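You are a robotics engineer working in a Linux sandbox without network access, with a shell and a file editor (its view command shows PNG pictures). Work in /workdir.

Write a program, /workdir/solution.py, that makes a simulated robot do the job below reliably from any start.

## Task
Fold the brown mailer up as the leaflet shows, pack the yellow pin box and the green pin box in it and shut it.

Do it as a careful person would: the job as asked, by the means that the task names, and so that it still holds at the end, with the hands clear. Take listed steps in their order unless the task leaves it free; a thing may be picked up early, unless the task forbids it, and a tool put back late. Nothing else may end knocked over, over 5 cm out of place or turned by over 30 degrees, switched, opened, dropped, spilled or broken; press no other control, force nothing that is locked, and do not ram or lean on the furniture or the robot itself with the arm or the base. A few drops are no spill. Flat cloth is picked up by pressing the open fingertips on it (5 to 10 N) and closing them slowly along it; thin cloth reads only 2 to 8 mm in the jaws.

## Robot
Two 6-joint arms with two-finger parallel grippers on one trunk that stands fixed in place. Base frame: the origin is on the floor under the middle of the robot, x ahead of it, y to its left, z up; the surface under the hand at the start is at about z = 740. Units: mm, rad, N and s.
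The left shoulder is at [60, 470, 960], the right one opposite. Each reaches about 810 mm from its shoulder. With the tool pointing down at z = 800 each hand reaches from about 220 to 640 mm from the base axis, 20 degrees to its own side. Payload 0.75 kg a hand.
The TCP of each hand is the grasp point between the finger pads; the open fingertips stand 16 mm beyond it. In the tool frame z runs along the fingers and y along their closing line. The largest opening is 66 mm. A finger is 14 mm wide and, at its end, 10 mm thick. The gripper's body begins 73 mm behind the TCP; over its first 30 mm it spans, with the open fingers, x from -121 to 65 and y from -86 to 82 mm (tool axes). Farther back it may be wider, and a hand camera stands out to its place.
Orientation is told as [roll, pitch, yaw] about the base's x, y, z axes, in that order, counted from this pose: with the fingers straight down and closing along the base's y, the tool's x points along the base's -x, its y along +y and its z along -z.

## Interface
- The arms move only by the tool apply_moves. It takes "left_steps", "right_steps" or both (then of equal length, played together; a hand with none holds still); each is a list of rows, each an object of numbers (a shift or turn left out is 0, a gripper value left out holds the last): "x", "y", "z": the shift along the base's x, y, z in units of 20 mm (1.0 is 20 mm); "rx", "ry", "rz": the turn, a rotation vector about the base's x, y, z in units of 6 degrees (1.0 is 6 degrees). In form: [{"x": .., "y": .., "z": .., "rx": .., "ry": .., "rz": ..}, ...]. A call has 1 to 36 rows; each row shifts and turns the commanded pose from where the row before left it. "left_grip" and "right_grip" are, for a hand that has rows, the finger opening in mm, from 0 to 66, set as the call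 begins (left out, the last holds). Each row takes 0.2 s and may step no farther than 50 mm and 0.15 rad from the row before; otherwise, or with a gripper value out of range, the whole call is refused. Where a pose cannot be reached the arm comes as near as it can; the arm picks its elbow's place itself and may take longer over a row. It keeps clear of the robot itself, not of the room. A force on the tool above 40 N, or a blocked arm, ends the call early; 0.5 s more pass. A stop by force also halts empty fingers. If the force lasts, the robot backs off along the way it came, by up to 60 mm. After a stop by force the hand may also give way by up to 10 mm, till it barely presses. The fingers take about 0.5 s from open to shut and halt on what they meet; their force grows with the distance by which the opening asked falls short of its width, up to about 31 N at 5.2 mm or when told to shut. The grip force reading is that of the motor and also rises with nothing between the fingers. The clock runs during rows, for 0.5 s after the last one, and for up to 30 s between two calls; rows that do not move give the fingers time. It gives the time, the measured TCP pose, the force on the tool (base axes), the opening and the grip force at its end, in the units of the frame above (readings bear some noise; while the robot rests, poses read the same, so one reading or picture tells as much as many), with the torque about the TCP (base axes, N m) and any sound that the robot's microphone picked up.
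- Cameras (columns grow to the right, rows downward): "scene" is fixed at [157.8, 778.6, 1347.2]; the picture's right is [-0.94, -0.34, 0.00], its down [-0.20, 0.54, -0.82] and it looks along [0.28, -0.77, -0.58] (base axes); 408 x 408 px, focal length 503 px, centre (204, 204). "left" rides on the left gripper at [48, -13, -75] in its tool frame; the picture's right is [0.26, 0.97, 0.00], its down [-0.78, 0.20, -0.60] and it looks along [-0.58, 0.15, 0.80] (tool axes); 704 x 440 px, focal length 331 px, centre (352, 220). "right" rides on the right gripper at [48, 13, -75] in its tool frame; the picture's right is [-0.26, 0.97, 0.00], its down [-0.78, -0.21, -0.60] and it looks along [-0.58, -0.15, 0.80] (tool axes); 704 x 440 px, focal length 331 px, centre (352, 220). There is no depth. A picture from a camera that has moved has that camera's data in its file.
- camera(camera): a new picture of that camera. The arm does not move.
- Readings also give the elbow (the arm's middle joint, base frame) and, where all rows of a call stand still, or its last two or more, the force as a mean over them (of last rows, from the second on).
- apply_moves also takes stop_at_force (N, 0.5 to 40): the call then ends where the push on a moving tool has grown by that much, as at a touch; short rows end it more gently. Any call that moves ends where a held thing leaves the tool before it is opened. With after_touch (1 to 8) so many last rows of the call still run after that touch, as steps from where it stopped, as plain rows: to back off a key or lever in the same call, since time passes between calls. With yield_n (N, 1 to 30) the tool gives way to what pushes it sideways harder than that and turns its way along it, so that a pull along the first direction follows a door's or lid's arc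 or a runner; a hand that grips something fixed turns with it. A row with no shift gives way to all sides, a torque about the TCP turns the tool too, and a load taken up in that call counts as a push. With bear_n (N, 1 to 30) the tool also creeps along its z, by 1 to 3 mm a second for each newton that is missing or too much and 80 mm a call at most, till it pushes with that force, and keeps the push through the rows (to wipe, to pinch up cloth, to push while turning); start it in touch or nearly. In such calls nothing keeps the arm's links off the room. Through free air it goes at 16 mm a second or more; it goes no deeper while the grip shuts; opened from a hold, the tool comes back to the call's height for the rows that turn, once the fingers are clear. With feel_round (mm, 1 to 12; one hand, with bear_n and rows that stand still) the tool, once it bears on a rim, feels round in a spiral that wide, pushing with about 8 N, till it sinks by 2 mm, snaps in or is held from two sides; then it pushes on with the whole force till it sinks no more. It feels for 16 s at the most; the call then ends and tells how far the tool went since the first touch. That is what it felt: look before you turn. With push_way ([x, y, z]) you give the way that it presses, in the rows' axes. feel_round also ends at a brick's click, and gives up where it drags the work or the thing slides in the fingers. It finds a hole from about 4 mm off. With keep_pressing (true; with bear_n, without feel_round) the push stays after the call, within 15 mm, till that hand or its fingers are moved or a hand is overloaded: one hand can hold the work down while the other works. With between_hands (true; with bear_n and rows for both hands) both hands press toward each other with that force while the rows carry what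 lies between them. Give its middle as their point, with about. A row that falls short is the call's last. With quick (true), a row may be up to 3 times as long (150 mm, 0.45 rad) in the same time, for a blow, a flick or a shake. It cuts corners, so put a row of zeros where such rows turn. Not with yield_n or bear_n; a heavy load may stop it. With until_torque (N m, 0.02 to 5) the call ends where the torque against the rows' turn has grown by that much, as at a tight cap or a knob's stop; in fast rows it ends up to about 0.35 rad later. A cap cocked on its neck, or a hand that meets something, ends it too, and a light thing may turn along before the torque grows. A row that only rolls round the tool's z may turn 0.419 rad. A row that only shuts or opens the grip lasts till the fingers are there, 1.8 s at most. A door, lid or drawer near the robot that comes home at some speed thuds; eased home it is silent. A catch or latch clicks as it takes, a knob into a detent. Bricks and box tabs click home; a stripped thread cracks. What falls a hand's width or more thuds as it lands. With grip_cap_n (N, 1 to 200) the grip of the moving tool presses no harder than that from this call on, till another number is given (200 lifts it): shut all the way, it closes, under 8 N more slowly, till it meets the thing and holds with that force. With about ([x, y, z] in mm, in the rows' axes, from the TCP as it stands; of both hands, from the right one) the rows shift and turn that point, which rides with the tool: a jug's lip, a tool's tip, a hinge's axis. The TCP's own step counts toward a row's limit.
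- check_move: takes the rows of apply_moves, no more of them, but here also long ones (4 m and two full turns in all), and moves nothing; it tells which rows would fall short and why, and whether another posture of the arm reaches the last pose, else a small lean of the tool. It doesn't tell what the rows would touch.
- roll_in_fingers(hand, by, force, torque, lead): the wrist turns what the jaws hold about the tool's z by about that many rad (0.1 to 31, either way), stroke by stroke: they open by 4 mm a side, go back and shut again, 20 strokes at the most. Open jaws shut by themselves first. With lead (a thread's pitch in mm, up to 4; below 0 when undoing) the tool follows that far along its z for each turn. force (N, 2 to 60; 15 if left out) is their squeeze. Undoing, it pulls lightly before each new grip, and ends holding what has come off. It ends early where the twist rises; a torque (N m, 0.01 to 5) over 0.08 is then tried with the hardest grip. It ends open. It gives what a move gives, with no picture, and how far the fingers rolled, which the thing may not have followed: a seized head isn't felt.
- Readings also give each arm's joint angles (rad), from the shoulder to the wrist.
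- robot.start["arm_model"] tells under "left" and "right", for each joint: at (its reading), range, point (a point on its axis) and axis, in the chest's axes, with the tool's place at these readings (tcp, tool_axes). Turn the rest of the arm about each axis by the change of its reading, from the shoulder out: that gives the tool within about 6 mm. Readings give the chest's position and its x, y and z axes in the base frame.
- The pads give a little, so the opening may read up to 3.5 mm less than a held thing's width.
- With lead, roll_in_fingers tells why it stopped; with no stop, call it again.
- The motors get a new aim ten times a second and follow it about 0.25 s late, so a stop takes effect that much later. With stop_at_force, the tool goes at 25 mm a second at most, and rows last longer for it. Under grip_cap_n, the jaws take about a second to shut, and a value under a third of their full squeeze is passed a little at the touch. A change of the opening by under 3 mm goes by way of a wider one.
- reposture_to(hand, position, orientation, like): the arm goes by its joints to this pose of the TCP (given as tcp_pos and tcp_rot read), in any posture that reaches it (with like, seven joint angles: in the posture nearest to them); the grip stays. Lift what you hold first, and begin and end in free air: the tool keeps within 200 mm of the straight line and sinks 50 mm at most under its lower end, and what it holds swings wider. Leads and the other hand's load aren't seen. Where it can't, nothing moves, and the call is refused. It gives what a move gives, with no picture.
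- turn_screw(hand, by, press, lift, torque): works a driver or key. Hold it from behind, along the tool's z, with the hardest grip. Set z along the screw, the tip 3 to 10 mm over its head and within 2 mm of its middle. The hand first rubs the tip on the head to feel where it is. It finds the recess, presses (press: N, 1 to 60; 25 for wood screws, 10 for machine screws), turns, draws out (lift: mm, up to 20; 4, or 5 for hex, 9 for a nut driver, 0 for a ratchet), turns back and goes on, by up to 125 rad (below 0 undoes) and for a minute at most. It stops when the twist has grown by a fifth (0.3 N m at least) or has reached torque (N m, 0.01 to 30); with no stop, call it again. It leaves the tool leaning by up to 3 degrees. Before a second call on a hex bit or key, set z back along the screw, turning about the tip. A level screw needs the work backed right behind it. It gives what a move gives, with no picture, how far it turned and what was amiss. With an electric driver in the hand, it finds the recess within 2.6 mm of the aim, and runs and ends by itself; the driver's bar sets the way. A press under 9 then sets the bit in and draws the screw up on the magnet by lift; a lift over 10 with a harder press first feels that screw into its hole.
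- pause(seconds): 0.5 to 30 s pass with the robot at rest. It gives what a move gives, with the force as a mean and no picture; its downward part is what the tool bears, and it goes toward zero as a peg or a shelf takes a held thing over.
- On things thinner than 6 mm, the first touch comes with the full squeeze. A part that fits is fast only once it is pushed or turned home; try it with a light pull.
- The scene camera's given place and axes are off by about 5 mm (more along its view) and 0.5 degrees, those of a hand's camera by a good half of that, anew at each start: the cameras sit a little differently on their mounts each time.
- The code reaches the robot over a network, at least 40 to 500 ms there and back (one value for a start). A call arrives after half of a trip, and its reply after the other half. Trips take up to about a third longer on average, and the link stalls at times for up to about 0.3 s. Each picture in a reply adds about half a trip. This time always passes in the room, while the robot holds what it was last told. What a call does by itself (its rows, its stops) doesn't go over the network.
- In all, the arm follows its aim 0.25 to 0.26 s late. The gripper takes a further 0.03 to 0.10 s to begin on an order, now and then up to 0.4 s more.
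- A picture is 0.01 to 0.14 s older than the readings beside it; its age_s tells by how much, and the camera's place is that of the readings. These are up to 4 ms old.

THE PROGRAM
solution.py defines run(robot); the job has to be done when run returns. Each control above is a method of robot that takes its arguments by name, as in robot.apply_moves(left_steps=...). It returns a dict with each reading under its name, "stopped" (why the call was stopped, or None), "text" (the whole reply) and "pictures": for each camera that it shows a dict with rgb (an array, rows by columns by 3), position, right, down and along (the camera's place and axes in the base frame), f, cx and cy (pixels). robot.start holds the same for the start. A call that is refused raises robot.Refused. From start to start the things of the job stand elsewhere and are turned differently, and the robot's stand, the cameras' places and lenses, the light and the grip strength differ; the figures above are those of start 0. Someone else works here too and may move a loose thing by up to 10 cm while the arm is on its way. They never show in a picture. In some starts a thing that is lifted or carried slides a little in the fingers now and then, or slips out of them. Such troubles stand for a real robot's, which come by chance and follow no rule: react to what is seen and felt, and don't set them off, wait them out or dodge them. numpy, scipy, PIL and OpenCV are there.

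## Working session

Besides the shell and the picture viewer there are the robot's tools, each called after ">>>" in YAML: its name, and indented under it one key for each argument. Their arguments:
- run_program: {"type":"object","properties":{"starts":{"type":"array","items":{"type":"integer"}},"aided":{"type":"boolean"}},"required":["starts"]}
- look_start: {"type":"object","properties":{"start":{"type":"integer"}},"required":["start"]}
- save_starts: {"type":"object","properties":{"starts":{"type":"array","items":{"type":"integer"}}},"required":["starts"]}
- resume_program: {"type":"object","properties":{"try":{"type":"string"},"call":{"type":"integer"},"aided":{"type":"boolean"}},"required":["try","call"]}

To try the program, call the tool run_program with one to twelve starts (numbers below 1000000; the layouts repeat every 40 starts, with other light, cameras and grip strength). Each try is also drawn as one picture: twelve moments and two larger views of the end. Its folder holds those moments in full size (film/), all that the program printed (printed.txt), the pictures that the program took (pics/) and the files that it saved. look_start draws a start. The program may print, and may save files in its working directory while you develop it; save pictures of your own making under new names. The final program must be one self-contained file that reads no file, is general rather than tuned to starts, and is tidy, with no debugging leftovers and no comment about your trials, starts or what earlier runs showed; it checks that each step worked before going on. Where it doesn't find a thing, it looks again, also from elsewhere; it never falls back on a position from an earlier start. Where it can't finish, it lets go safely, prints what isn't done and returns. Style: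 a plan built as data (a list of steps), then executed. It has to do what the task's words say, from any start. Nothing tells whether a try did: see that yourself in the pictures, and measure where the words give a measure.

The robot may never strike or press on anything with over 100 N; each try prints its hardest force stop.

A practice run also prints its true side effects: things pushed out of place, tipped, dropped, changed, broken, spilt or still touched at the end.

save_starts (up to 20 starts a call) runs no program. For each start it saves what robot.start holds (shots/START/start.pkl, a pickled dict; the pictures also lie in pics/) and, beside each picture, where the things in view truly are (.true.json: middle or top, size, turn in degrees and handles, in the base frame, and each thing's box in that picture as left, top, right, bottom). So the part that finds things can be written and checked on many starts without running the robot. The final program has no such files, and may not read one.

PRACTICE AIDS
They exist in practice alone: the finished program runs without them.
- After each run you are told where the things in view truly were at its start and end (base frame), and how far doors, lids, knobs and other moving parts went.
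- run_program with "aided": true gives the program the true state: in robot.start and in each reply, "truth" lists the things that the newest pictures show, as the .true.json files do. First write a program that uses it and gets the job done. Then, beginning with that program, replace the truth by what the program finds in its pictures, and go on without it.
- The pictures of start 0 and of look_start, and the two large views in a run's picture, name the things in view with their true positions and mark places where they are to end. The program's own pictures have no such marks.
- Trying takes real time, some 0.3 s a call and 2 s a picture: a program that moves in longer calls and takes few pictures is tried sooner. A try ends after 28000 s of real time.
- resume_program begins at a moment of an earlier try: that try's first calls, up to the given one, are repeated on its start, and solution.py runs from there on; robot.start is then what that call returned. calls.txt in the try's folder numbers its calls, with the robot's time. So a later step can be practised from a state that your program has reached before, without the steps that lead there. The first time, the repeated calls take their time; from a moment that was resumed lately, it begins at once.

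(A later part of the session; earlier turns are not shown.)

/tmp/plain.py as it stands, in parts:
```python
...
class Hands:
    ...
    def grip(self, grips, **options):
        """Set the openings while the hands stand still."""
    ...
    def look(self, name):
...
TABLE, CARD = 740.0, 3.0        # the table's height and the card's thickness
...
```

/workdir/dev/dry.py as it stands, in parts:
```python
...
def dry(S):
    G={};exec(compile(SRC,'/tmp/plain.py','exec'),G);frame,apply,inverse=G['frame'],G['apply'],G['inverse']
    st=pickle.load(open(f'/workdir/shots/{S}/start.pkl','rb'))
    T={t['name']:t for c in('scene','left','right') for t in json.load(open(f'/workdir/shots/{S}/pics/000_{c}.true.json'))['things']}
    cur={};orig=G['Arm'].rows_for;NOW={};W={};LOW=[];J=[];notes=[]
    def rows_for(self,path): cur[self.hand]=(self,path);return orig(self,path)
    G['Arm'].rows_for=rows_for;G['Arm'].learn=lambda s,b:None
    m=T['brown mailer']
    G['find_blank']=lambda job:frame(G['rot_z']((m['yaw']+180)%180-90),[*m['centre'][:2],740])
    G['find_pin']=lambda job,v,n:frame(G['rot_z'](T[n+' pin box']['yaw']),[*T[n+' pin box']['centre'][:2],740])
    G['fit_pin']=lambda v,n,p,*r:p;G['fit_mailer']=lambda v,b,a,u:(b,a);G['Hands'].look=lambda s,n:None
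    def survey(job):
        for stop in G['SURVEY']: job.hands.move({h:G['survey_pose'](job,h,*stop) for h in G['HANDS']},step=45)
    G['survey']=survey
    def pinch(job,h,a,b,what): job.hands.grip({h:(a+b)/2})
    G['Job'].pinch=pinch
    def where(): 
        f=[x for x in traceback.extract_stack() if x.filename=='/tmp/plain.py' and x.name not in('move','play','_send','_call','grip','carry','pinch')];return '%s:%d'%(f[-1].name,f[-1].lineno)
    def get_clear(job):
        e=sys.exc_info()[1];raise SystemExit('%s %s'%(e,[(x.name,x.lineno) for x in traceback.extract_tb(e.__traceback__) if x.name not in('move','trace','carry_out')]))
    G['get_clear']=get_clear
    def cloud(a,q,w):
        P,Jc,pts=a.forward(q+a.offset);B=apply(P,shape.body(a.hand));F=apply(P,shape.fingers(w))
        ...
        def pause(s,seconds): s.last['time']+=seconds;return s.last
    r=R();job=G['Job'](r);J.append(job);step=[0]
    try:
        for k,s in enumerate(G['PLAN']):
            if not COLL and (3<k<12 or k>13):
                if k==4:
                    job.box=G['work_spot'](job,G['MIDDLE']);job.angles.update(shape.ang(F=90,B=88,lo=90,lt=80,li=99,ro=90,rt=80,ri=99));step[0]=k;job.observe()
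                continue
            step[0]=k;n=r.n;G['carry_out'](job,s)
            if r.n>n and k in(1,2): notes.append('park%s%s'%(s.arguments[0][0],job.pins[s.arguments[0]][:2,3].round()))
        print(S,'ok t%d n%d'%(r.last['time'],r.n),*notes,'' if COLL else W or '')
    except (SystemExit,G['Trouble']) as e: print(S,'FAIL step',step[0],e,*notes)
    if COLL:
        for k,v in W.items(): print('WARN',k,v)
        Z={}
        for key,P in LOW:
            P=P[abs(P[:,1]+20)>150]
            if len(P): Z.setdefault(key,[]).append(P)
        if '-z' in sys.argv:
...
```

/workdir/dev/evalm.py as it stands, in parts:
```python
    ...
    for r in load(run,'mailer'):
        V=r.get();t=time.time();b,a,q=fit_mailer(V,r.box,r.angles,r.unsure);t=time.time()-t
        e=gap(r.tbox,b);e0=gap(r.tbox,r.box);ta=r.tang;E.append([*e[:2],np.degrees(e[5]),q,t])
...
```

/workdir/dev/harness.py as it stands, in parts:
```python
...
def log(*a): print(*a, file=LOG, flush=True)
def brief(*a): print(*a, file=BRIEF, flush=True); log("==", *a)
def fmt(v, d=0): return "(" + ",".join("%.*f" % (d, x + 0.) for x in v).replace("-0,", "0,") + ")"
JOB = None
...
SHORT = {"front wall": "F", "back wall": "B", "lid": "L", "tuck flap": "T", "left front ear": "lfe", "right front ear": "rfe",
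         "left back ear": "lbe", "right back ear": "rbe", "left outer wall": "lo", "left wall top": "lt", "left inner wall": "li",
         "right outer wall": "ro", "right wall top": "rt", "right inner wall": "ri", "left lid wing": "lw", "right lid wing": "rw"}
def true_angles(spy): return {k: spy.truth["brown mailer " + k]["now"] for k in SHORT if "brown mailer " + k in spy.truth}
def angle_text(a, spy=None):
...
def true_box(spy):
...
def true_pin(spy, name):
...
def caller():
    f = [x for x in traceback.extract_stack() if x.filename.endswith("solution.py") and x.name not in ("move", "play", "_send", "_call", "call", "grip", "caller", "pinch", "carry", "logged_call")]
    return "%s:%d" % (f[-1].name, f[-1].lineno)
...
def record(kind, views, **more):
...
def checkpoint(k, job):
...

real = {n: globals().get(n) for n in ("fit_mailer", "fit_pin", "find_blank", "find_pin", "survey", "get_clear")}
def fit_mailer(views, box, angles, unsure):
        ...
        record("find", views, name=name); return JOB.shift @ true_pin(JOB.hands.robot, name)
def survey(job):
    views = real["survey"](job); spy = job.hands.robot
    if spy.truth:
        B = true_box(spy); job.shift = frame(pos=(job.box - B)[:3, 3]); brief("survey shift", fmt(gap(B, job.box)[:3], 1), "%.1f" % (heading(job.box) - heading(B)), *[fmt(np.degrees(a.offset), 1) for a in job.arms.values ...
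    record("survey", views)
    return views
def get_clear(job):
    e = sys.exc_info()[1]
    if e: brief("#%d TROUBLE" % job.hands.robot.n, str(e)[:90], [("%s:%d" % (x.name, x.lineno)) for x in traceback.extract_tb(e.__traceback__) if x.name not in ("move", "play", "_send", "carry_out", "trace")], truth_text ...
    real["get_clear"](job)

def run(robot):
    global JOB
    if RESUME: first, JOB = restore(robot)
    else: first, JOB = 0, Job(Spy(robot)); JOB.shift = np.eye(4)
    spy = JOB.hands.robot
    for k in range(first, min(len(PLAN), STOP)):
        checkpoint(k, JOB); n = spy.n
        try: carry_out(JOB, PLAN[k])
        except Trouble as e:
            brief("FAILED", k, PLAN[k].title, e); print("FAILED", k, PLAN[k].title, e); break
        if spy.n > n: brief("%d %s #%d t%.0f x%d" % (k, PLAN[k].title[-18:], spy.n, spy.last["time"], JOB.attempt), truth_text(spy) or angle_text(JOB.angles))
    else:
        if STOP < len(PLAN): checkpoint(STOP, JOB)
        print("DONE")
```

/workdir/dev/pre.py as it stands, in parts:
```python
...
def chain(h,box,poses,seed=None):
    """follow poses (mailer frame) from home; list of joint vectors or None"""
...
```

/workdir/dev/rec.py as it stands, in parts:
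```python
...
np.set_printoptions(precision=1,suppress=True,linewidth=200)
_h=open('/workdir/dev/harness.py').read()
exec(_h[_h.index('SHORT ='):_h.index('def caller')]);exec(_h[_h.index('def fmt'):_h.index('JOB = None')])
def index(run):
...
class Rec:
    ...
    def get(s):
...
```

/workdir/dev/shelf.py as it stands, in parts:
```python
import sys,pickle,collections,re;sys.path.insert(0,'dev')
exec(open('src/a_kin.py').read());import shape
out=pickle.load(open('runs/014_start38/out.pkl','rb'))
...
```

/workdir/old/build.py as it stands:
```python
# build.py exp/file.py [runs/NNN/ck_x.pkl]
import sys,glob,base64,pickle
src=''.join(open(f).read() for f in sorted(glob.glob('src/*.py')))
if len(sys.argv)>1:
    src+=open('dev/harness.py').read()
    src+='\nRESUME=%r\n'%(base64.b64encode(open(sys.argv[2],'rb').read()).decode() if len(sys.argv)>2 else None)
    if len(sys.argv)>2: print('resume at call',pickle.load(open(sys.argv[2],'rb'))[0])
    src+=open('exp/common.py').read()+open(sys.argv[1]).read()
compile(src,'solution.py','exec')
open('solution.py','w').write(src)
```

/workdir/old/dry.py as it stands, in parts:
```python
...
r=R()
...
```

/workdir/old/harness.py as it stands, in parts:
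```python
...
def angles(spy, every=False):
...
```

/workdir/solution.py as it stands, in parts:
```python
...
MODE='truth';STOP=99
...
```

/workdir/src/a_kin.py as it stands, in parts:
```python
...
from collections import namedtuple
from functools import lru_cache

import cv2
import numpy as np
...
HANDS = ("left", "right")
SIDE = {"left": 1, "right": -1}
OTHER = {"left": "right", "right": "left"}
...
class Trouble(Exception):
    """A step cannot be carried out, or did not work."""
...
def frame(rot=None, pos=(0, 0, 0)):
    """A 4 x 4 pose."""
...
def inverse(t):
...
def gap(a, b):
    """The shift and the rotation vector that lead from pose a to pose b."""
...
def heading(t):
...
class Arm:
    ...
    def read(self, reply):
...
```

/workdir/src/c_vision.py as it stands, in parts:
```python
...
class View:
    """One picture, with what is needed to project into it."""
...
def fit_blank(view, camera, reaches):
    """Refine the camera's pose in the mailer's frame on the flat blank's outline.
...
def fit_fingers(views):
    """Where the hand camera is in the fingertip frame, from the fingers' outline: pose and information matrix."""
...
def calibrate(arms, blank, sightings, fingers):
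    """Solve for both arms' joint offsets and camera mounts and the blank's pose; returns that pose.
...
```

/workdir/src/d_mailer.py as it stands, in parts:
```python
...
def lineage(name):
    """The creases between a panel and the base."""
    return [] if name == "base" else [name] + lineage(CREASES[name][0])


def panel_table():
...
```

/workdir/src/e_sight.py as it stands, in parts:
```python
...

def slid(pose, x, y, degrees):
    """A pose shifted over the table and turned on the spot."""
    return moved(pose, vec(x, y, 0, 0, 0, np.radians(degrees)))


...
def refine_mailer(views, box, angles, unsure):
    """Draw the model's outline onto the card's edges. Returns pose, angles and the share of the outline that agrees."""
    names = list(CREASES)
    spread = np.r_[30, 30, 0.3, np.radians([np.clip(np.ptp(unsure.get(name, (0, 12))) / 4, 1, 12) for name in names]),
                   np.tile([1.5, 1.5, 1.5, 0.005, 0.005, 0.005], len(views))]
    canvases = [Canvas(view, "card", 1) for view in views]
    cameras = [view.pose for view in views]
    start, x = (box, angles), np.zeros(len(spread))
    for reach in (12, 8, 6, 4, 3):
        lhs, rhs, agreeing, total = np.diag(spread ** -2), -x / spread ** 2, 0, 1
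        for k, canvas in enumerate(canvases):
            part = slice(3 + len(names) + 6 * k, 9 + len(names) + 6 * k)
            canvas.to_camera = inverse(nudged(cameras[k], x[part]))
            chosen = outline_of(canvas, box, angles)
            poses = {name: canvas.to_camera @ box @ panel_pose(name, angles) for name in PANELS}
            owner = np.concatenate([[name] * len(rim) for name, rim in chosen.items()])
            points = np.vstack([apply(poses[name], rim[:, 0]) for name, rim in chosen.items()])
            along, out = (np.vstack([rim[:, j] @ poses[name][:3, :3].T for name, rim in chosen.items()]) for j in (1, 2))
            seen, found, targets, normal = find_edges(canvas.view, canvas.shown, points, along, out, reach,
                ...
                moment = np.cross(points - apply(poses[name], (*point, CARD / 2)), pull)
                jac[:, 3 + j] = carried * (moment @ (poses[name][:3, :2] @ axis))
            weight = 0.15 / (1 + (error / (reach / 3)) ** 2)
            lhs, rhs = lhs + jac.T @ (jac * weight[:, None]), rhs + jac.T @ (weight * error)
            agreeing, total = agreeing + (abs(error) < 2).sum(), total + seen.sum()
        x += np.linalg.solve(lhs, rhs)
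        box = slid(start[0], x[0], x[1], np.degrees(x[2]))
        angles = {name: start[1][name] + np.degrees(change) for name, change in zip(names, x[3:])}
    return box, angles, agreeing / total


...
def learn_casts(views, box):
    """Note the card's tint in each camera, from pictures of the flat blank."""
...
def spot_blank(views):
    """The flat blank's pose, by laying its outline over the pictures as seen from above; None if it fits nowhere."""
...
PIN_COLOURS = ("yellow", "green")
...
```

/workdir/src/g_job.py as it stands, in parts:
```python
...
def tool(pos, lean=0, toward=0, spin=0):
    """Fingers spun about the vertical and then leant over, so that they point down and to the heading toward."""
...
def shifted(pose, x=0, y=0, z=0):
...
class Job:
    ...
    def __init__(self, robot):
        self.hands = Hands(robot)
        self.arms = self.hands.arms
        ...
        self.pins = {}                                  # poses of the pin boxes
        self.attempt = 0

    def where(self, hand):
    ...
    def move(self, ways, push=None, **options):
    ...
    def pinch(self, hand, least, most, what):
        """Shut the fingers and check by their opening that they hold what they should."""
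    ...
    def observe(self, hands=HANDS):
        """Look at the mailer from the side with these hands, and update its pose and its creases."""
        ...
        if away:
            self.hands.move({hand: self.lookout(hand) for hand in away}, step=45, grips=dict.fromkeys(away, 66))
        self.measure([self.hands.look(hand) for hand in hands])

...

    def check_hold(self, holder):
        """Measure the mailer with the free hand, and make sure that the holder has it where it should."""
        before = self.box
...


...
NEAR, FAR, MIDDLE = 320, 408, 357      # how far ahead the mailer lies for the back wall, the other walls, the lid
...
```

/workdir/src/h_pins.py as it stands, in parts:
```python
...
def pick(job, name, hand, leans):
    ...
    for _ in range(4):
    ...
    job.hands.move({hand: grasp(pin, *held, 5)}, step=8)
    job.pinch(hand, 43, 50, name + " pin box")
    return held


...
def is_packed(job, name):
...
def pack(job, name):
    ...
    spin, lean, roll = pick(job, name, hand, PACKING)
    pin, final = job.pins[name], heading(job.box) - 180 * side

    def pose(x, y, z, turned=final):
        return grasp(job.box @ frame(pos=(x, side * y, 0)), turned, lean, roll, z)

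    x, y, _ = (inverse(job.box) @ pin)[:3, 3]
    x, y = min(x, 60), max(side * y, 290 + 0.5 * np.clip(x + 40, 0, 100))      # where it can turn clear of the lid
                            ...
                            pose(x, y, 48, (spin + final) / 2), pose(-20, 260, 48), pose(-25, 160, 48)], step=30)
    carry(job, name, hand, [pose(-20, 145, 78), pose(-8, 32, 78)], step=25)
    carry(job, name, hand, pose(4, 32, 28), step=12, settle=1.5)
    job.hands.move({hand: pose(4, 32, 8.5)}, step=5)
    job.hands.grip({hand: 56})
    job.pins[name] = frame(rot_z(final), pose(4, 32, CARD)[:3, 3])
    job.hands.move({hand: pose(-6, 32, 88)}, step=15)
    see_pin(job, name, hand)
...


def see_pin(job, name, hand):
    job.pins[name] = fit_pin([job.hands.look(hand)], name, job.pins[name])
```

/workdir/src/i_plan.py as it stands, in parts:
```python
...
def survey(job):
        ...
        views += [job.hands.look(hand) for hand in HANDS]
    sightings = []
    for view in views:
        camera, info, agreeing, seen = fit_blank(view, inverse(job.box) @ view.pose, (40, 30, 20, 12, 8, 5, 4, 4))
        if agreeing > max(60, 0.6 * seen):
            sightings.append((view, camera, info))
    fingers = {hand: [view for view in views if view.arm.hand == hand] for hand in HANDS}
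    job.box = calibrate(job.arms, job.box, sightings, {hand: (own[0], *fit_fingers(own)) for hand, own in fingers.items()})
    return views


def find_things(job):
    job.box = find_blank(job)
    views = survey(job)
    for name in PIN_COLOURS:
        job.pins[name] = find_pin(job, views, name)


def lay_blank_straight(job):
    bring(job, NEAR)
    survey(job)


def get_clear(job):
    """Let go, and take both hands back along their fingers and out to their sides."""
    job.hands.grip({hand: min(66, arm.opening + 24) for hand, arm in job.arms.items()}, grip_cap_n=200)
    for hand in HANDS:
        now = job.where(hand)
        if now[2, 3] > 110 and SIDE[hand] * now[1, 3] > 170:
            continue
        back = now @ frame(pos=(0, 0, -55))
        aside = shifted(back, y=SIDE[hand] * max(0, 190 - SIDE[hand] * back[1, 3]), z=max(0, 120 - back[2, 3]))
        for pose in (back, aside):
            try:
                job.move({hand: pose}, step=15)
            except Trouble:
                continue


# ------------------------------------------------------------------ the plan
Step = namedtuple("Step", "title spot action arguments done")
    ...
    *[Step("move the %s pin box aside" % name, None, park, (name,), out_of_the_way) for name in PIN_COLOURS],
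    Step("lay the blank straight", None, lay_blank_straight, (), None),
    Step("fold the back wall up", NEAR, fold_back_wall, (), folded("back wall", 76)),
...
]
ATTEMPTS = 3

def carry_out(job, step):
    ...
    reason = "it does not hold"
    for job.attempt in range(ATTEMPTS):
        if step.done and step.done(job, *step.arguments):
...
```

```bash
cd /workdir && python - <<'E'
s=open('src/g_job.py').read()
s=s.replace('''        self.attempt = 0
''','''        self.lost = set()                               # pin boxes whose places are not known
''')
a=s.index('        self.measure([self.hands.look');b=s.index('    def check_hold')
s=s[:a]+'''        if self.measure([self.hands.look(hand) for hand in hands]):
            return
        if len(hands) == 1 or not any(self.measure(views) for views in self.look_around()):
            raise Trouble("the mailer is not to be seen")

    def measure(self, views):
        """Fit the model to these pictures, if need be with every crease in doubt. Returns whether it fits."""
        fit = fit_mailer(views, self.box, self.angles, self.unsure)
        if fit.agreement < 0.8:
            doubts = {name: (max(angle - 110, -90), min(angle + 110, 115)) for name, angle in self.angles.items()}
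            wide = fit_mailer(views, fit.box, self.angles, doubts)
            fit = wide if wide.agreement > fit.agreement + 0.08 else fit
        if fit.agreement > 0.55:
            self.box, self.angles, self.unsure = fit.box, fit.angles, {}
        return fit.agreement > 0.55

    def look_around(self):
        """Pictures of all cameras, with the hands at one high place after another."""
        for x, y, lean in ((380, 230, 15), (420, 420, 25), (370, 130, 30), (470, 330, 0)):
            self.hands.move({hand: tool((x, SIDE[hand] * y, TABLE + 270), lean, 180) for hand in HANDS}, step=45,
                            grips=dict.fromkeys(HANDS, 66))
            yield [self.hands.look(name) for name in CAMERAS]

'''+s[b:]
open('src/g_job.py','w').write(s)

s=open('src/a_kin.py').read()
s=s.replace('SIDE = {','CAMERAS = ("scene", *HANDS)\nSIDE = {',1).replace("from functools import lru_cache\n","from functools import lru_cache\nfrom itertools import chain\n")
open('src/a_kin.py','w').write(s)

s=open('src/e_sight.py').read()
s=s.replace('''def slid(''','''Fit = namedtuple("Fit", "box angles agreement")     # agreement: the share of the outline that lies on edges


def slid(''').replace('''edges. Returns pose, angles and the share of the outline that agrees."""''','''edges."""''').replace("    return box, angles, agreeing / total","    return Fit(box, angles, agreeing / total)")
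s=s.replace("np.zeros(len(spread))\n","np.zeros(len(spread))\n").replace("-x / spread ** 2, 0, 1\n","-x / spread ** 2, 0, 0\n").replace("agreeing / total)","agreeing / max(total, 100))")
open('src/e_sight.py','w').write(s)

s=open('src/h_pins.py').read()
s=s[:s.index('def see_pin')]+'''def see_pin(job, name, hand):
    """Measure a pin box with the hand that stands over it."""
    job.lost.add(name)
    pin = spot_pin([job.hands.look(hand)], name, job.pins[name][2, 3])
    if pin is None:
        raise Trouble("the %s pin box is not where it should be" % name)
    job.lost.remove(name)
    job.pins[name] = slid(pin, 0, 0, 180 * round((heading(job.pins[name]) - heading(pin)) / 180))


def find_pins(job, *pictures):
    """Look for the lost pin boxes, in the pictures at hand and then from other places."""
    rounds = chain(pictures, job.look_around())
    while job.lost:
        views = next(rounds, None)
        if views is None:
            raise Trouble("the %s pin box is nowhere to be seen" % min(job.lost))
        for name in sorted(job.lost):
            job.pins[name] = spot_pin(views, name, job.box[2, 3])
        job.lost = {name for name in job.lost if job.pins[name] is None}
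'''
s=s.replace('''    job.pinch(hand, 43, 50, name + " pin box")
''','''    job.lost.add(name)
    job.pinch(hand, 43, 50, name + " pin box")
''')
s=s.replace('''    pin, final = job.pins[name], heading(job.box) - 180 * side

    def pose''','''    pin, final = job.pins[name], heading(job.box) - 180 * side
    inside = [(inverse(job.box) @ job.pins[other])[1, 3] for other in job.pins if is_packed(job, other)]
    half = -32 * np.sign(side * inside[0]) if inside else 32
    floor = 16 if inside and abs(inside[0]) < 17 else 0       # on top of the other, if that has come to lie in the middle

    def pose''').replace('pose(-8, 32, 78)','pose(-8, half, 78)').replace('pose(4, 32, 28)','pose(4, half, floor + 28)').replace('pose(4, 32, 8.5)','pose(4, half, floor + 8.5)').replace('pose(4, 32, CARD)','pose(4, half, floor + CARD)').replace('pose(-6, 32, 88)','pose(-6, half, 88)')
open('src/h_pins.py','w').write(s)

s=open('src/i_plan.py').read()
a=s.index('    sightings = []');b=s.index('def lay_blank_straight')
s=s[:a]+'''    sightings = []
    for view in views:
        camera, info, agreeing, seen = fit_blank(view, inverse(job.box) @ view.pose, (40, 30, 20, 12, 8, 5, 4, 4))
        if agreeing > max(60, 0.6 * seen):
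            sightings.append((view, camera, info))
    own = {hand: [view for view in views if view.name == hand] for hand in HANDS}
    before = {arm: (arm.offset, arm.mount) for arm in job.arms.values()}
    box = calibrate(job.arms, job.box, sightings, {hand: (own[hand][0], *fit_fingers(own[hand])) for hand in HANDS})
    good = [view.name for view, camera, _ in sightings
            if np.linalg.norm((view.pose @ inverse(camera) - box)[:3, 3]) < 6]
    if min(map(good.count, HANDS)) < 3:
        for arm, (offset, mount) in before.items():
            arm.offset, arm.mount = offset, mount
        raise Trouble("the blank is not where it was seen")
    job.box = box
    learn_casts(views, box)
    return views


def find_things(job):
    """Find the blank, survey it, and find the pin boxes."""
    first = [] if job.box is not None else [[View(job.hands.robot.start["pictures"][name], job.arms, name, job.hands.casts)
                                             for name in CAMERAS]]
    for views in chain(first, job.look_around()):
        box = spot_blank(views)
        if box is not None:
            break
    else:
        raise Trouble("the mailer is nowhere to be seen")
    job.box = box
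    learn_casts(views, box)
    views += survey(job)
    job.lost = set(PIN_COLOURS)
    find_pins(job, views)


'''+s[b:]
s=s.replace('''    job.hands.grip({hand: min(66, arm.opening + 24)''','''    for hand, arm in job.arms.items():
        if job.lost and 40 < arm.opening < 52:      # a pin box is set down, not dropped
            with suppress(Trouble):
                job.hands.move({hand: shifted(arm.pose, z=job.box[2, 3] + 6 - arm.pose[2, 3])}, step=4, stop_at_force=15)
    job.hands.grip({hand: min(66, arm.opening + 24)''').replace('''            try:
                job.move({hand: pose}, step=15)
            except Trouble:
                continue
''','''            with suppress(Trouble):
                job.move({hand: pose}, step=15)
''').replace('''    for hand in HANDS:
        now = job.where(hand)
        if now[2, 3] > 110''','''    for hand in HANDS if job.box is not None else ():
        now = job.where(hand)
        if now[2, 3] > 110''')
s=s.replace("for job.attempt in range(ATTEMPTS)","for _ in range(ATTEMPTS)").replace("ATTEMPTS = 3","ATTEMPTS = 4")
s=s.replace('''            get_clear(job)
            if step.spot:
                job.observe()
''','''            get_clear(job)
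            if step.spot:
                job.observe()
            find_pins(job)
''')
s=s.replace('''    Step("lay the blank straight", None, lay_blank_straight, (), None),''','''    Step("lay the blank straight", NEAR, survey, (), None),''')
a=s.index('def lay_blank_straight');b=s.index('def get_clear')
s=s[:a]+s[b:]
open('src/i_plan.py','w').write(s)
s=open('src/a_kin.py').read()
s=s.replace("from functools","from contextlib import suppress\nfrom functools")
open('src/a_kin.py','w').write(s)

s=open('dev/harness.py').read()
a=s.index('real = {n:');b=s.index('def get_clear')
s=s[:a]+'''real = {n: globals().get(n) for n in ("fit_mailer", "spot_pin", "survey", "get_clear", "bring")}
def fit_mailer(views, box, angles, unsure):
    spy = JOB.hands.robot; record("mailer", views, unsure=dict(unsure), prior=(box, dict(angles)))
    if "truth" in MODE: return Fit(JOB.shift @ true_box(spy), {**angles, **true_angles(spy)}, 1)
    b, a, q = fit = real["fit_mailer"](views, box, angles, unsure)
    if spy.truth:
        e = gap(JOB.shift @ true_box(spy), b); ta = true_angles(spy)
        bad = " ".join("%s:%.0f/%.0f" % (SHORT[k], a[k], ta[k]) for k in ta if abs(a[k] - ta[k]) > (4 if k.endswith(("t wall", "k wall")) else 16) and "brown mailer " + k in spy.fresh)
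        (brief if abs(e[:2]).max() > 6 or abs(e[5]) > .05 or bad or q < .8 else log)("#%d fit err %s %.1f q%.2f %s" % (spy.n, fmt(e[:2], 1), np.degrees(e[5]), q, bad))
    else: (brief if q < .8 else log)("#%d fit %s %.1f q%.2f %s" % (spy.n, fmt(b[:3, 3]), heading(b), q, angle_text(a)))
    return fit
def spot_pin(views, name, floor):
    spy = JOB.hands.robot; record("pin", views, name=name, floor=floor)
    p = real["spot_pin"](views, name, floor)
    if p is None: brief("#%d no %s pin" % (spy.n, name))
    elif name + " pin box" in spy.truth:
        t = JOB.shift @ true_pin(spy, name); e = (p - t)[:2, 3]; h = (heading(p) - heading(t) + 90) % 180 - 90
        (brief if abs(e).max() > 15 or abs(h) > 8 else log)("#%d %s pin err %s %.0f" % (spy.n, name, fmt(e), h))
    else: log("#%d %s pin %s %.0f" % (spy.n, name, fmt(p[:3, 3]), heading(p)))
    return p
def survey(job):
    views = real["survey"](job); spy = job.hands.robot
    if spy.truth:
        B = true_box(spy); job.shift = frame(pos=(job.box - B)[:3, 3]); log("survey shift", fmt(gap(B, job.box)[:3], 1), "%.1f" % (heading(job.box) - heading(B)), *[fmt(np.degrees(a.offset), 1) for a in job.arms.values()])
    record("survey", views)
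    return views
PLAN[3] = PLAN[3]._replace(action=survey)
TRIES = [0]
def counted(f):
    def g(*a): TRIES[0] += 1; return f(*a)
    return g
PLAN = [s._replace(action=counted(s.action)) for s in PLAN]
'''+s[b:]
s=s.replace('checkpoint(k, JOB); n = spy.n','checkpoint(k, JOB); n = spy.n; TRIES[0] = 0')
s=s.replace('''        if spy.n > n: brief("%d %s #%d t%.0f x%d" % (k, PLAN[k].title[-18:], spy.n, spy.last["time"], JOB.attempt)''','''        if spy.n > n: (brief if TRIES[0] > 1 or k in (4, 5, 17) else log)("%d %s #%d t%.0f x%d" % (k, PLAN[k].title[-18:], spy.n, spy.last["time"], TRIES[0])''')
s=s.replace('"pinch", "carry", "logged_call")','"pinch", "carry", "logged_call", "bear")').replace('("move", "play", "_send", "carry_out", "trace")','("move", "play", "_send", "carry_out", "trace", "g")')
open('dev/harness.py','w').write(s)

s=open('dev/dry.py').read()
a=s.index("    G['find_blank']");b=s.index("    def survey")
s=s[:a]+'''    G['spot_blank']=lambda v:frame(G['rot_z']((m['yaw']+180)%180-90),[*m['centre'][:2],740]);G['learn_casts']=lambda *a:0
    G['spot_pin']=lambda v,n,f:J[0].pins.get(n,frame(G['rot_z'](T[n+' pin box']['yaw']),[*T[n+' pin box']['centre'][:2],740]))
    G['fit_mailer']=lambda v,b,a,u:G['Fit'](b,a,1);G['Hands'].look=lambda s,n:None
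'''+s[b:]
s=s.replace("    G['survey']=survey\n","        return []\n    G['survey']=survey;G['PLAN'][3]=G['PLAN'][3]._replace(action=survey)\n").replace("'carry','pinch')]","'carry','pinch','bear')]")
s=s.replace("            step[0]=k;n=r.n;G['carry_out'](job,s)\n","            step[0]=k;n=r.n;G['carry_out'](job,s)\n            if k==0 and '-l' in sys.argv: list(job.look_around())\n")
open('dev/dry.py','w').write(s)
s=open('dev/evalm.py').read()
s=s.replace("b,a,q=fit_mailer(V,r.box,r.angles,r.unsure)","b,a,q=fit_mailer(V,*getattr(r,'prior',(r.box,r.angles)),r.unsure)")
open('dev/evalm.py','w').write(s)
E
python dev/dry.py -c -l 38 | head -4; python dev/dry.py $(seq 0 39) 2>&1 | cut -c1-200 | grep -v "ok t[0-9]* n[0-9]* [^{]*$"
```

```text
38 ok t616 n281 parky[312. 270.] parkg[ 312. -280.] 
WARN look_around:964 {'l j4': -9, 'r j4': -10}
WARN crease_back:1205 {'r:rw': -4}
WARN slide:1017 {'l:lbe': -4, 'r:rbe': -4}
```

```bash
cd /workdir && python - <<'E'
s=open('src/g_job.py').read()
s=s.replace('''((380, 230, 15), (420, 420, 25), (370, 130, 30), (470, 330, 0)):
            self.hands.move({hand: tool((x, SIDE[hand] * y, TABLE + 270), lean, 180) for hand in HANDS}, step=45,
                            grips=dict.fromkeys(HANDS, 66))''','''((380, 230, 12), (370, 420, 15), (340, 130, 18), (470, 330, 0)):
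            with suppress(Trouble):
                self.hands.move({hand: tool((x, SIDE[hand] * y, TABLE + 260), lean, 180) for hand in HANDS}, step=45,
                                grips=dict.fromkeys(HANDS, 66))''')
open('src/g_job.py','w').write(s)
E
python dev/dry.py -c -l 38 | head -2; python dev/build.py see
```

```text
38 ok t616 n281 parky[312. 270.] parkg[ 312. -280.] 
WARN crease_back:1206 {'r:rw': -4}
```

>>> run_program:
  starts: [5,22,24,11]
  aided: true

```text
start 5: the program ran to its end; ended at 808 s after 470 calls; force stops 0; side effects: none; picture: runs/061_start5/film.png
truly, at the start (base frame, mm): brown mailer middle [283.0, -135.0, 741.0], turned -68.0 degrees; yellow pin box middle [443.0, 101.0, 748.0], turned -19.0 degrees; brown mailer inside top [287.0, -134.0, 743.0], turned -68.0 degrees; green pin box middle [270.0, -427.0, 748.0], turned -149.0 degrees; brown mailer left lid wing middle [390.0, 19.0, 741.0], turned to 0.0 degrees (shut 90.0, open 0.0); brown mailer left back ear middle [313.0, -2.0, 741.0], turned to 0.0 degrees (shut 90.0, open 0.0); brown mailer lid middle [428.0, -76.0, 741.0], turned to -0.0 degrees (shut 90.0, open 0.0); brown mailer left outer wall middle [238.0, -23.0, 741.0], turned to -0.0 degrees (shut 90.0, open 0.0); brown mailer left wall top middle [226.0, 6.0, 741.0], turned to -0.0 degrees (shut 90.0, open 0.0); brown mailer back wall middle [357.0, -105.0, 741.0], turned to -0.0 degrees (shut 90.0, open 0.0); brown mailer left inner wall middle [215.0, 33.0, 741.0], turned to -0.0 degrees (shut 90.0, open 0.0); brown mailer tuck flap middle [496.0, -48.0, 741.0], turned to -0.0 degrees (shut 90.0, open 0.0); brown mailer left front ear middle [169.0, -60.0, 741.0], turned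 to -0.0 degrees (shut 90.0, open 0.0); brown mailer right inner wall middle [352.0, -303.0, 741.0], turned to -0.0 degrees (shut 90.0, open 0.0); brown mailer right wall top middle [341.0, -276.0, 741.0], turned to -0.0 degrees (shut 90.0, open 0.0); brown mailer right lid wing middle [467.0, -170.0, 741.0], turned to 0.0 degrees (shut 90.0, open 0.0)
truly, at the end (base frame, mm): brown mailer middle [422.0, -35.0, 741.0], turned -84.0 degrees; yellow pin box middle [417.0, 6.0, 751.0], turned 3.0 degrees; green pin box middle [417.0, -73.0, 751.0], turned 7.0 degrees; brown mailer right wall top middle [432.0, -125.0, 797.0], turned to 79.5 degrees (shut 90.0, open 0.0); brown mailer right lid wing middle [445.0, -112.0, 833.0], turned to 99.3 degrees (shut 90.0, open 0.0); brown mailer right front ear middle [401.0, -128.0, 769.0], turned to 89.4 degrees (shut 90.0, open 0.0); brown mailer right outer wall middle [432.0, -128.0, 769.0], turned to 89.5 degrees (shut 90.0, open 0.0); brown mailer right inner wall middle [431.0, -121.0, 771.0], turned to 99.7 degrees (shut 90.0, open 0.0); brown mailer left wall top middle [412.0, 54.0, 797.0], turned to 79.6 degrees (shut 90.0, open 0.0); brown mailer left lid wing middle [428.0, 45.0, 833.0], turned to 99.1 degrees (shut 90.0, open 0.0); brown mailer left outer wall middle [412.0, 58.0, 769.0], turned to 89.5 degrees (shut 90.0, open 0.0); brown mailer left inner wall middle [413.0, 51.0, 771.0], turned to 99.6 degrees (shut 90.0, open 0.0); brown mailer tuck flap middle [408.0, -37.0, 883.0], turned to 68.4 degrees (shut 90.0, open 0.0); brown mailer left back ear middle [443.0, 58.0, 769.0], turned to 89.4 degrees (shut 90.0, open 0.0); brown mailer front wall middle [369.0, -41.0, 769.0], turned to 87.3 degrees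 (shut 90.0, open 0.0); brown mailer lid middle [454.0, -32.0, 841.0], turned to 30.1 degrees (shut 90.0, open 0.0)
truly, parts that move: brown mailer left lid wing turns from 90 (shut) to 0 (open) degrees: 0 at the start, -16 to 172 on the way, 99.1 at the end; brown mailer left back ear turns from 90 (shut) to 0 (open) degrees: 0 at the start, -36.1 to 172 on the way, 89.4 at the end; brown mailer lid turns from 90 (shut) to 0 (open) degrees: -0 at the start, -21.6 to 67.9 on the way, 30.1 at the end; brown mailer left outer wall turns from 90 (shut) to 0 (open) degrees: -0 at the start, -0.1 to 90.6 on the way, 89.5 at the end; brown mailer left wall top turns from 90 (shut) to 0 (open) degrees: -0 at the start, -0 to 99.1 on the way, 79.6 at the end; brown mailer back wall turns from 90 (shut) to 0 (open) degrees: -0 at the start, -0 to 148.7 on the way, 87 at the end; brown mailer left inner wall turns from 90 (shut) to 0 (open) degrees: -0 at the start, -0 to 113.5 on the way, 99.6 at the end; brown mailer tuck flap turns from 90 (shut) to 0 (open) degrees: -0 at the start, -0.1 to 116.7 on the way, 68.4 at the end
FAILED 17 shut the lid the mailer has moved

start 22: the program ran to its end; ended at 892 s after 463 calls; force stops 0; side effects: none; picture: runs/061_start22/film.png
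truly, at the start (base frame, mm): brown mailer middle [380.0, -181.0, 741.0], turned -102.0 degrees; yellow pin box middle [381.0, 189.0, 748.0], turned -129.0 degrees; brown mailer inside top [384.0, -182.0, 743.0], turned -102.0 degrees; green pin box middle [576.0, -444.0, 748.0], turned 150.0 degrees; brown mailer left front ear middle [328.0, -55.0, 741.0], turned to -0.0 degrees (shut 90.0, open 0.0); brown mailer left wall top middle [412.0, -33.0, 741.0], turned to -0.0 degrees (shut 90.0, open 0.0); brown mailer left outer wall middle [406.0, -63.0, 741.0], turned to -0.0 degrees (shut 90.0, open 0.0); brown mailer left inner wall middle [419.0, -4.0, 741.0], turned to -0.0 degrees (shut 90.0, open 0.0); brown mailer front wall middle [303.0, -165.0, 741.0], turned to 0.0 degrees (shut 90.0, open 0.0); brown mailer left back ear middle [480.0, -88.0, 741.0], turned to 0.0 degrees (shut 90.0, open 0.0); brown mailer right back ear middle [432.0, -308.0, 741.0], turned to 0.0 degrees (shut 90.0, open 0.0); brown mailer right inner wall middle [342.0, -359.0, 741.0], turned to -0.0 degrees (shut 90.0, open 0.0); brown mailer back wall middle [458.0, -198.0, 741.0], turned to -0.0 degrees (shut 90.0, open 0.0); brown mailer right outer wall middle [354.0, -300.0, 741.0], turned to -0.0 degrees (shut 90.0, open 0.0); brown mailer right lid wing middle [512.0, -314.0, 741.0], turned to 0.0 degrees (shut 90.0, open 0.0); brown mailer left lid wing middle [555.0, -115.0, 741.0], turned to 0.0 degrees (shut 90.0, open 0.0)
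truly, at the end (base frame, mm): brown mailer middle [434.0, -36.0, 741.0], turned -82.0 degrees; yellow pin box middle [428.0, 7.0, 751.0], turned -177.0 degrees; brown mailer inside top [438.0, -35.0, 743.0], turned -82.0 degrees; green pin box middle [433.0, -73.0, 751.0], turned -172.0 degrees; brown mailer right lid wing middle [455.0, -113.0, 828.0], turned to 97.9 degrees (shut 90.0, open 0.0); brown mailer right wall top middle [446.0, -125.0, 797.0], turned to 80.1 degrees (shut 90.0, open 0.0); brown mailer right outer wall middle [447.0, -128.0, 769.0], turned to 89.5 degrees (shut 90.0, open 0.0); brown mailer right inner wall middle [446.0, -121.0, 771.0], turned to 99.0 degrees (shut 90.0, open 0.0); brown mailer left wall top middle [422.0, 54.0, 797.0], turned to 80.3 degrees (shut 90.0, open 0.0); brown mailer left lid wing middle [434.0, 45.0, 828.0], turned to 97.0 degrees (shut 90.0, open 0.0); brown mailer left outer wall middle [422.0, 57.0, 769.0], turned to 89.5 degrees (shut 90.0, open 0.0); brown mailer tuck flap middle [411.0, -39.0, 876.0], turned to 68.5 degrees (shut 90.0, open 0.0); brown mailer left inner wall middle [423.0, 50.0, 771.0], turned to 98.8 degrees (shut 90.0, open 0.0); brown mailer left back ear middle [452.0, 58.0, 769.0], turned to 89.4 degrees (shut 90.0, open 0.0); brown mailer front wall middle [382.0, -43.0, 769.0], turned to 88.7 degrees (shut 90.0, open 0.0); brown mailer lid middle [461.0, -32.0, 839.0], turned to 35.4 degrees (shut 90.0, open 0.0)
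truly, parts that move: brown mailer left front ear turns from 90 (shut) to 0 (open) degrees: -0 at the start, -33.2 to 172 on the way, 89.4 at the end; brown mailer left wall top turns from 90 (shut) to 0 (open) degrees: -0 at the start, -0.2 to 99.2 on the way, 80.3 at the end; brown mailer left outer wall turns from 90 (shut) to 0 (open) degrees: -0 at the start, -0.1 to 90.5 on the way, 89.5 at the end; brown mailer left inner wall turns from 90 (shut) to 0 (open) degrees: -0 at the start, -0 to 112.4 on the way, 98.8 at the end; brown mailer front wall turns from 90 (shut) to 0 (open) degrees: 0 at the start, -0.1 to 148 on the way, 88.7 at the end; brown mailer left back ear turns from 90 (shut) to 0 (open) degrees: 0 at the start, -36.1 to 172 on the way, 89.4 at the end; brown mailer right back ear turns from 90 (shut) to 0 (open) degrees: 0 at the start, -33.5 to 172 on the way, 89.4 at the end; brown mailer right inner wall turns from 90 (shut) to 0 (open) degrees: -0 at the start, -0 to 113 on the way, 99 at the end
FAILED 17 shut the lid the mailer has moved

start 24: the program ran to its end; ended at 761 s after 472 calls; force stops 0; side effects: none; picture: runs/061_start24/film.png
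truly, at the start (base frame, mm): brown mailer middle [312.0, -47.0, 741.0], turned -75.0 degrees; yellow pin box middle [348.0, 257.0, 748.0], turned -91.0 degrees; brown mailer inside top [316.0, -46.0, 743.0], turned -75.0 degrees; green pin box middle [300.0, -374.0, 748.0], turned -132.0 degrees; brown mailer left outer wall middle [280.0, 70.0, 741.0], turned to -0.0 degrees (shut 90.0, open 0.0); brown mailer left wall top middle [272.0, 99.0, 741.0], turned to -0.0 degrees (shut 90.0, open 0.0); brown mailer left inner wall middle [264.0, 128.0, 741.0], turned to -0.0 degrees (shut 90.0, open 0.0); brown mailer left back ear middle [357.0, 82.0, 741.0], turned to 0.0 degrees (shut 90.0, open 0.0); brown mailer left front ear middle [208.0, 41.0, 741.0], turned to -0.0 degrees (shut 90.0, open 0.0); brown mailer right inner wall middle [360.0, -222.0, 741.0], turned to -0.0 degrees (shut 90.0, open 0.0); brown mailer back wall middle [388.0, -26.0, 741.0], turned to -0.0 degrees (shut 90.0, open 0.0); brown mailer front wall middle [236.0, -68.0, 741.0], turned to 0.0 degrees (shut 90.0, open 0.0); brown mailer right wall top middle [352.0, -193.0, 741.0], turned to -0.0 degrees (shut 90.0, open 0.0); brown mailer left lid wing middle [437.0, 93.0, 741.0], turned to 0.0 degrees (shut 90.0, open 0.0); brown mailer right outer wall middle [344.0, -164.0, 741.0], turned to -0.0 degrees (shut 90.0, open 0.0); brown mailer lid middle [463.0, -6.0, 741.0], turned to -0.0 degrees (shut 90.0, open 0.0)
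truly, at the end (base frame, mm): brown mailer middle [364.0, -15.0, 741.0], turned -84.0 degrees; brown mailer left wall top middle [355.0, 75.0, 797.0], turned to 79.4 degrees (shut 90.0, open 0.0); brown mailer right wall top middle [373.0, -105.0, 797.0], turned to 79.2 degrees (shut 90.0, open 0.0); brown mailer left outer wall middle [355.0, 78.0, 769.0], turned to 89.6 degrees (shut 90.0, open 0.0); brown mailer left inner wall middle [355.0, 71.0, 771.0], turned to 99.7 degrees (shut 90.0, open 0.0); brown mailer right outer wall middle [373.0, -108.0, 769.0], turned to 89.6 degrees (shut 90.0, open 0.0); brown mailer right inner wall middle [372.0, -101.0, 771.0], turned to 99.9 degrees (shut 90.0, open 0.0); brown mailer lid middle [364.0, -15.0, 794.0], turned to 91.3 degrees (shut 90.0, open 0.0); brown mailer front wall middle [312.0, -20.0, 769.0], turned to 89.0 degrees (shut 90.0, open 0.0); brown mailer back wall middle [414.0, -10.0, 769.0], turned to 91.4 degrees (shut 90.0, open 0.0); leaflet middle [714.0, -85.0, 873.0], turned -90.0 degrees
truly, parts that move: brown mailer left outer wall turns from 90 (shut) to 0 (open) degrees: -0 at the start, -0.1 to 90.5 on the way, 89.6 at the end; brown mailer left wall top turns from 90 (shut) to 0 (open) degrees: -0 at the start, -0.1 to 99.1 on the way, 79.4 at the end; brown mailer left inner wall turns from 90 (shut) to 0 (open) degrees: -0 at the start, -0 to 115.2 on the way, 99.7 at the end; brown mailer left back ear turns from 90 (shut) to 0 (open) degrees: 0 at the start, -38 to 172 on the way, 89.5 at the end; brown mailer left front ear turns from 90 (shut) to 0 (open) degrees: -0 at the start, -35.5 to 172 on the way, 89.4 at the end; brown mailer right inner wall turns from 90 (shut) to 0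 (open) degrees: -0 at the start, -0 to 115.2 on the way, 99.9 at the end; brown mailer back wall turns from 90 (shut) to 0 (open) degrees: -0 at the start, -0 to 149.1 on the way, 91.4 at the end; brown mailer front wall turns from 90 (shut) to 0 (open) degrees: 0 at the start, 0 to 147.8 on the way, 89 at the end
DONE

start 11: the program ran to its end; ended at 847 s after 454 calls; force stops 0; side effects: none; picture: runs/061_start11/film.png
truly, at the start (base frame, mm): brown mailer middle [352.0, 0.0, 741.0], turned -88.0 degrees; yellow pin box middle [477.0, 322.0, 748.0], turned 151.0 degrees; brown mailer inside top [356.0, 0.0, 743.0], turned -88.0 degrees; green pin box middle [354.0, -289.0, 748.0], turned -131.0 degrees; brown mailer left outer wall middle [348.0, 121.0, 741.0], turned to -0.0 degrees (shut 90.0, open 0.0); brown mailer left wall top middle [347.0, 152.0, 741.0], turned to -0.0 degrees (shut 90.0, open 0.0); brown mailer left inner wall middle [346.0, 182.0, 741.0], turned to -0.0 degrees (shut 90.0, open 0.0); brown mailer left front ear middle [271.0, 110.0, 741.0], turned to -0.0 degrees (shut 90.0, open 0.0); brown mailer left back ear middle [426.0, 115.0, 741.0], turned to 0.0 degrees (shut 90.0, open 0.0); brown mailer front wall middle [273.0, -2.0, 741.0], turned to 0.0 degrees (shut 90.0, open 0.0); brown mailer back wall middle [431.0, 2.0, 741.0], turned to -0.0 degrees (shut 90.0, open 0.0); brown mailer left lid wing middle [506.0, 107.0, 741.0], turned to 0.0 degrees (shut 90.0, open 0.0); brown mailer right outer wall middle [356.0, -121.0, 741.0], turned to -0.0 degrees (shut 90.0, open 0.0); brown mailer right wall top middle [356.0, -152.0, 741.0], turned to -0.0 degrees (shut 90.0, open 0.0); brown mailer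 right front ear middle [278.0, -115.0, 741.0], turned to -0.0 degrees (shut 90.0, open 0.0); brown mailer right inner wall middle [357.0, -182.0, 741.0], turned to -0.0 degrees (shut 90.0, open 0.0)
truly, at the end (base frame, mm): brown mailer middle [448.0, -87.0, 741.0], turned -99.0 degrees; yellow pin box middle [450.0, -44.0, 751.0], turned -9.0 degrees; brown mailer inside top [452.0, -88.0, 743.0], turned -99.0 degrees; green pin box middle [440.0, -120.0, 751.0], turned -7.0 degrees; brown mailer right lid wing middle [448.0, -167.0, 831.0], turned to 99.5 degrees (shut 90.0, open 0.0); brown mailer right wall top middle [435.0, -176.0, 797.0], turned to 79.3 degrees (shut 90.0, open 0.0); brown mailer right front ear middle [405.0, -172.0, 769.0], turned to 89.4 degrees (shut 90.0, open 0.0); brown mailer right outer wall middle [434.0, -179.0, 769.0], turned to 89.6 degrees (shut 90.0, open 0.0); brown mailer right inner wall middle [435.0, -172.0, 771.0], turned to 99.8 degrees (shut 90.0, open 0.0); brown mailer tuck flap middle [429.0, -84.0, 879.0], turned to 69.6 degrees (shut 90.0, open 0.0); brown mailer right back ear middle [465.0, -181.0, 769.0], turned to 89.4 degrees (shut 90.0, open 0.0); brown mailer lid middle [477.0, -91.0, 840.0], turned to 32.7 degrees (shut 90.0, open 0.0); brown mailer front wall middle [396.0, -79.0, 769.0], turned to 87.4 degrees (shut 90.0, open 0.0); brown mailer left front ear middle [431.0, 7.0, 769.0], turned to 89.4 degrees (shut 90.0, open 0.0); brown mailer left wall top middle [461.0, 2.0, 797.0], turned to 79.3 degrees (shut 90.0, open 0.0); brown mailer back wall middle [500.0, -95.0, 769.0], turned to 87.1 degrees (shut 90.0, open 0.0)
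truly, parts that move: brown mailer left outer wall turns from 90 (shut) to 0 (open) degrees: -0 at the start, -0.1 to 90.5 on the way, 89.6 at the end; brown mailer left wall top turns from 90 (shut) to 0 (open) degrees: -0 at the start, -0 to 99.2 on the way, 79.3 at the end; brown mailer left inner wall turns from 90 (shut) to 0 (open) degrees: -0 at the start, -0 to 114.7 on the way, 99.9 at the end; brown mailer left front ear turns from 90 (shut) to 0 (open) degrees: -0 at the start, -38.1 to 172 on the way, 89.4 at the end; brown mailer left back ear turns from 90 (shut) to 0 (open) degrees: 0 at the start, -40.5 to 172 on the way, 89.4 at the end; brown mailer front wall turns from 90 (shut) to 0 (open) degrees: 0 at the start, 0 to 149.3 on the way, 87.4 at the end; brown mailer back wall turns from 90 (shut) to 0 (open) degrees: -0 at the start, -0 to 149.8 on the way, 87.1 at the end; brown mailer left lid wing turns from 90 (shut) to 0 (open) degrees: 0 at the start, -33.2 to 172 on the way, 100 at the end
FAILED 17 shut the lid the mailer has moved
```

```bash
cd /workdir; cat > dev/br.sh <<'E'
for d in runs/$1_start*; do echo "--- $d"; cut -c1-${2:-200} $d/brief.txt | sed 's/lfe=\(89\|9[0-3]\) //;s/?\?rfe=\(89\|9[0-3]\) //;s/lbe=\(89\|9[0-3]\) //;s/rbe=\(89\|9[0-3]\) //'; done
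E
bash dev/br.sh 061
```

```text
--- runs/061_start11
4 d the back wall up #91 t177 x1 ?B=89 ?L=-3 lbe=-20 rbe=-18 lw=-16 rw=2 M=(308,-24,741)/-7/0
5  the front wall up #136 t287 x1 ?F=89 ?B=83 lfe=-19 rfe=-19 lbe=-20 rbe=-18 lw=-16 M=(427,-17,741)/7/0
#311 green pin err (15,2) 1
#391 fit err (0.7,1.7) 0.3 q0.45 
#391 fit err (-4.2,-1.9) 1.0 q0.84 F:105/85 lo:116/90 rt:-1/79 lw:93/111
#391 TROUBLE the mailer has moved ['bring:1043', 'drag:1027', 'hold_front:1082', 'check_hold:974'] F=85 B=88 L=48 T=65 ?lo=90 lt=79 li=100 ?ro=90 rt=79 ?ri=100 lw=111 rw=1
#397 fit err (-1.0,1.3) -1.4 q0.51 lo:115/90 rt:-1/79
#397 fit err (0.1,1.5) 0.2 q0.96 rt:3/79
#401 fit err (0.5,2.8) 0.7 q0.95 rt:3/79
#407 fit err (0.8,1.0) 0.6 q0.98 rt:3/79
#425 fit err (0.8,1.8) 0.5 q0.96 rt:3/79
#430 fit err (1.2,2.1) 0.5 q0.95 rt:3/79
#436 fit err (0.8,1.6) 0.3 q0.97 rt:3/79
#454 fit err (1.2,1.6) 0.6 q0.93 rt:3/79
FAILED 17 shut the lid the mailer has moved
--- runs/061_start22
4 d the back wall up #99 t202 x1 ?B=88 ?L=-2 lbe=-18 rbe=-17 M=(304,-23,742)/-7/0
5  the front wall up #145 t316 x1 ?F=88 ?B=83 lfe=-16 rfe=-16 lbe=-18 rbe=-17 M=(418,-10,741)/9/0
#399 fit err (-0.3,-1.0) -0.7 q0.93 B:93/87
#399 TROUBLE the mailer has moved ['bring:1043', 'drag:1027', 'hold_front:1082', 'check_hold:974'] F=86 B=87 L=51 T=64 ?lo=90 lt=80 li=99 ?ro=90 rt=80 ?ri=99 lw=111 rw=100
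#405 fit err (11.5,-1.7) -10.2 q0.27 
#405 fit err (0.1,-1.2) -0.3 q0.96 lw:79/100
#410 fit err (-0.6,-2.7) -0.9 q0.97 lw:80/102
FAILED 17 shut the lid the mailer has moved
--- runs/061_start24
4 d the back wall up #93 t159 x1 ?B=89 lbe=-20 rbe=-18 lw=-10 rw=4 M=(306,-18,741)/0/0
5  the front wall up #132 t253 x1 ?F=88 ?B=81 lfe=-18 rfe=-16 lbe=-20 rbe=-18 lw=-10 rw=3 M=(422,-14,741)/3/0
#296 TROUBLE the yellow pin box has slipped out ['pack:1565', 'carry:1510'] F=90 B=91 ?L=-2 ?lo=90 lt=79 li=100 ro=90 rt=79 ?ri=100 lw=-5 rw=3 M=(360,-20,741)/1/0
#314 TROUBLE the left hand has missed the yellow pin box ['pack:1554', 'pick:1503', 'pinch:928'] ?F=90 B=91 L=-2 ??lo=90 lt=79 li=100 ro=90 rt=79 ri=100 lw=-5 rw=3 M=(360,
#332 TROUBLE the yellow pin box has slipped out ['pack:1565', 'carry:1510'] ?F=90 B=91 L=-2 ??lo=90 lt=79 li=100 ro=90 rt=79 ri=100 lw=-5 rw=3 M=(360,-20,741)/1/0
12 the yellow pin box #362 t580 x4 ?F=90 ?B=91 ?L=-2 lo=90 lt=79 li=100 ro=90 rt=79 ri=100 lw=-5 rw=3 M=(359,-16,741)/0/0
#371 TROUBLE the green pin box has slipped out ['pack:1565', 'carry:1510'] F=90 B=91 L=-2 ?lo=90 lt=79 ?li=100 ?ro=90 rt=79 ri=100 lw=-5 rw=3 M=(359,-16,741)/0/0
13  the green pin box #400 t638 x2 ?F=90 ?B=91 ?L=-2 lo=90 lt=79 li=100 ro=90 rt=79 ri=100 lw=-5 rw=3 M=(359,-19,741)/1/0
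#408 fit err (0.2,1.3) -0.6 q0.92 B:87/91
17 shut the lid #472 t761 x1 F=89 B=91 L=91 T=88 ???lo=90 lt=79 li=100 ro=90 rt=79 ri=100 lw=100 ?rw=99 M=(364,-15,741)/6/0
--- runs/061_start5
#64 TROUBLE a move was stopped: left hand out of reach, approached as far as the arm can ['fold_back_wall:1224', 'press_down:1055', 'bear:333'] ?rw=26 M=(319,-27,741)/3/0
#73 TROUBLE a move was stopped: left hand out of reach, approached as far as the arm can ['fold_back_wall:1224', 'press_down:1055', 'bear:333'] ?rw=26 M=(317,-10,742)/2/0
4 d the back wall up #116 t204 x3 ?B=89 lbe=-18 rbe=-16 lw=-2 M=(305,-23,741)/-6/0
5  the front wall up #154 t300 x1 ?F=88 ?B=84 lfe=-13 rfe=-14 lbe=-18 rbe=-16 lw=-2 M=(419,-16,741)/4/0
#436 fit err (1.5,-0.2) 0.2 q0.54 L:36/53
#436 fit err (-0.2,-0.2) 0.4 q0.81 F:96/87
#436 TROUBLE the mailer has moved ['bring:1043', 'drag:1027', 'hold_front:1082', 'check_hold:974'] F=87 B=86 L=53 T=67 ??lo=90 lt=80 ?li=100 ro=90 rt=79 ri=100 lw=101 rw=1
#442 fit err (-0.0,-0.6) 0.5 q0.61 
FAILED 17 shut the lid the mailer has moved
```

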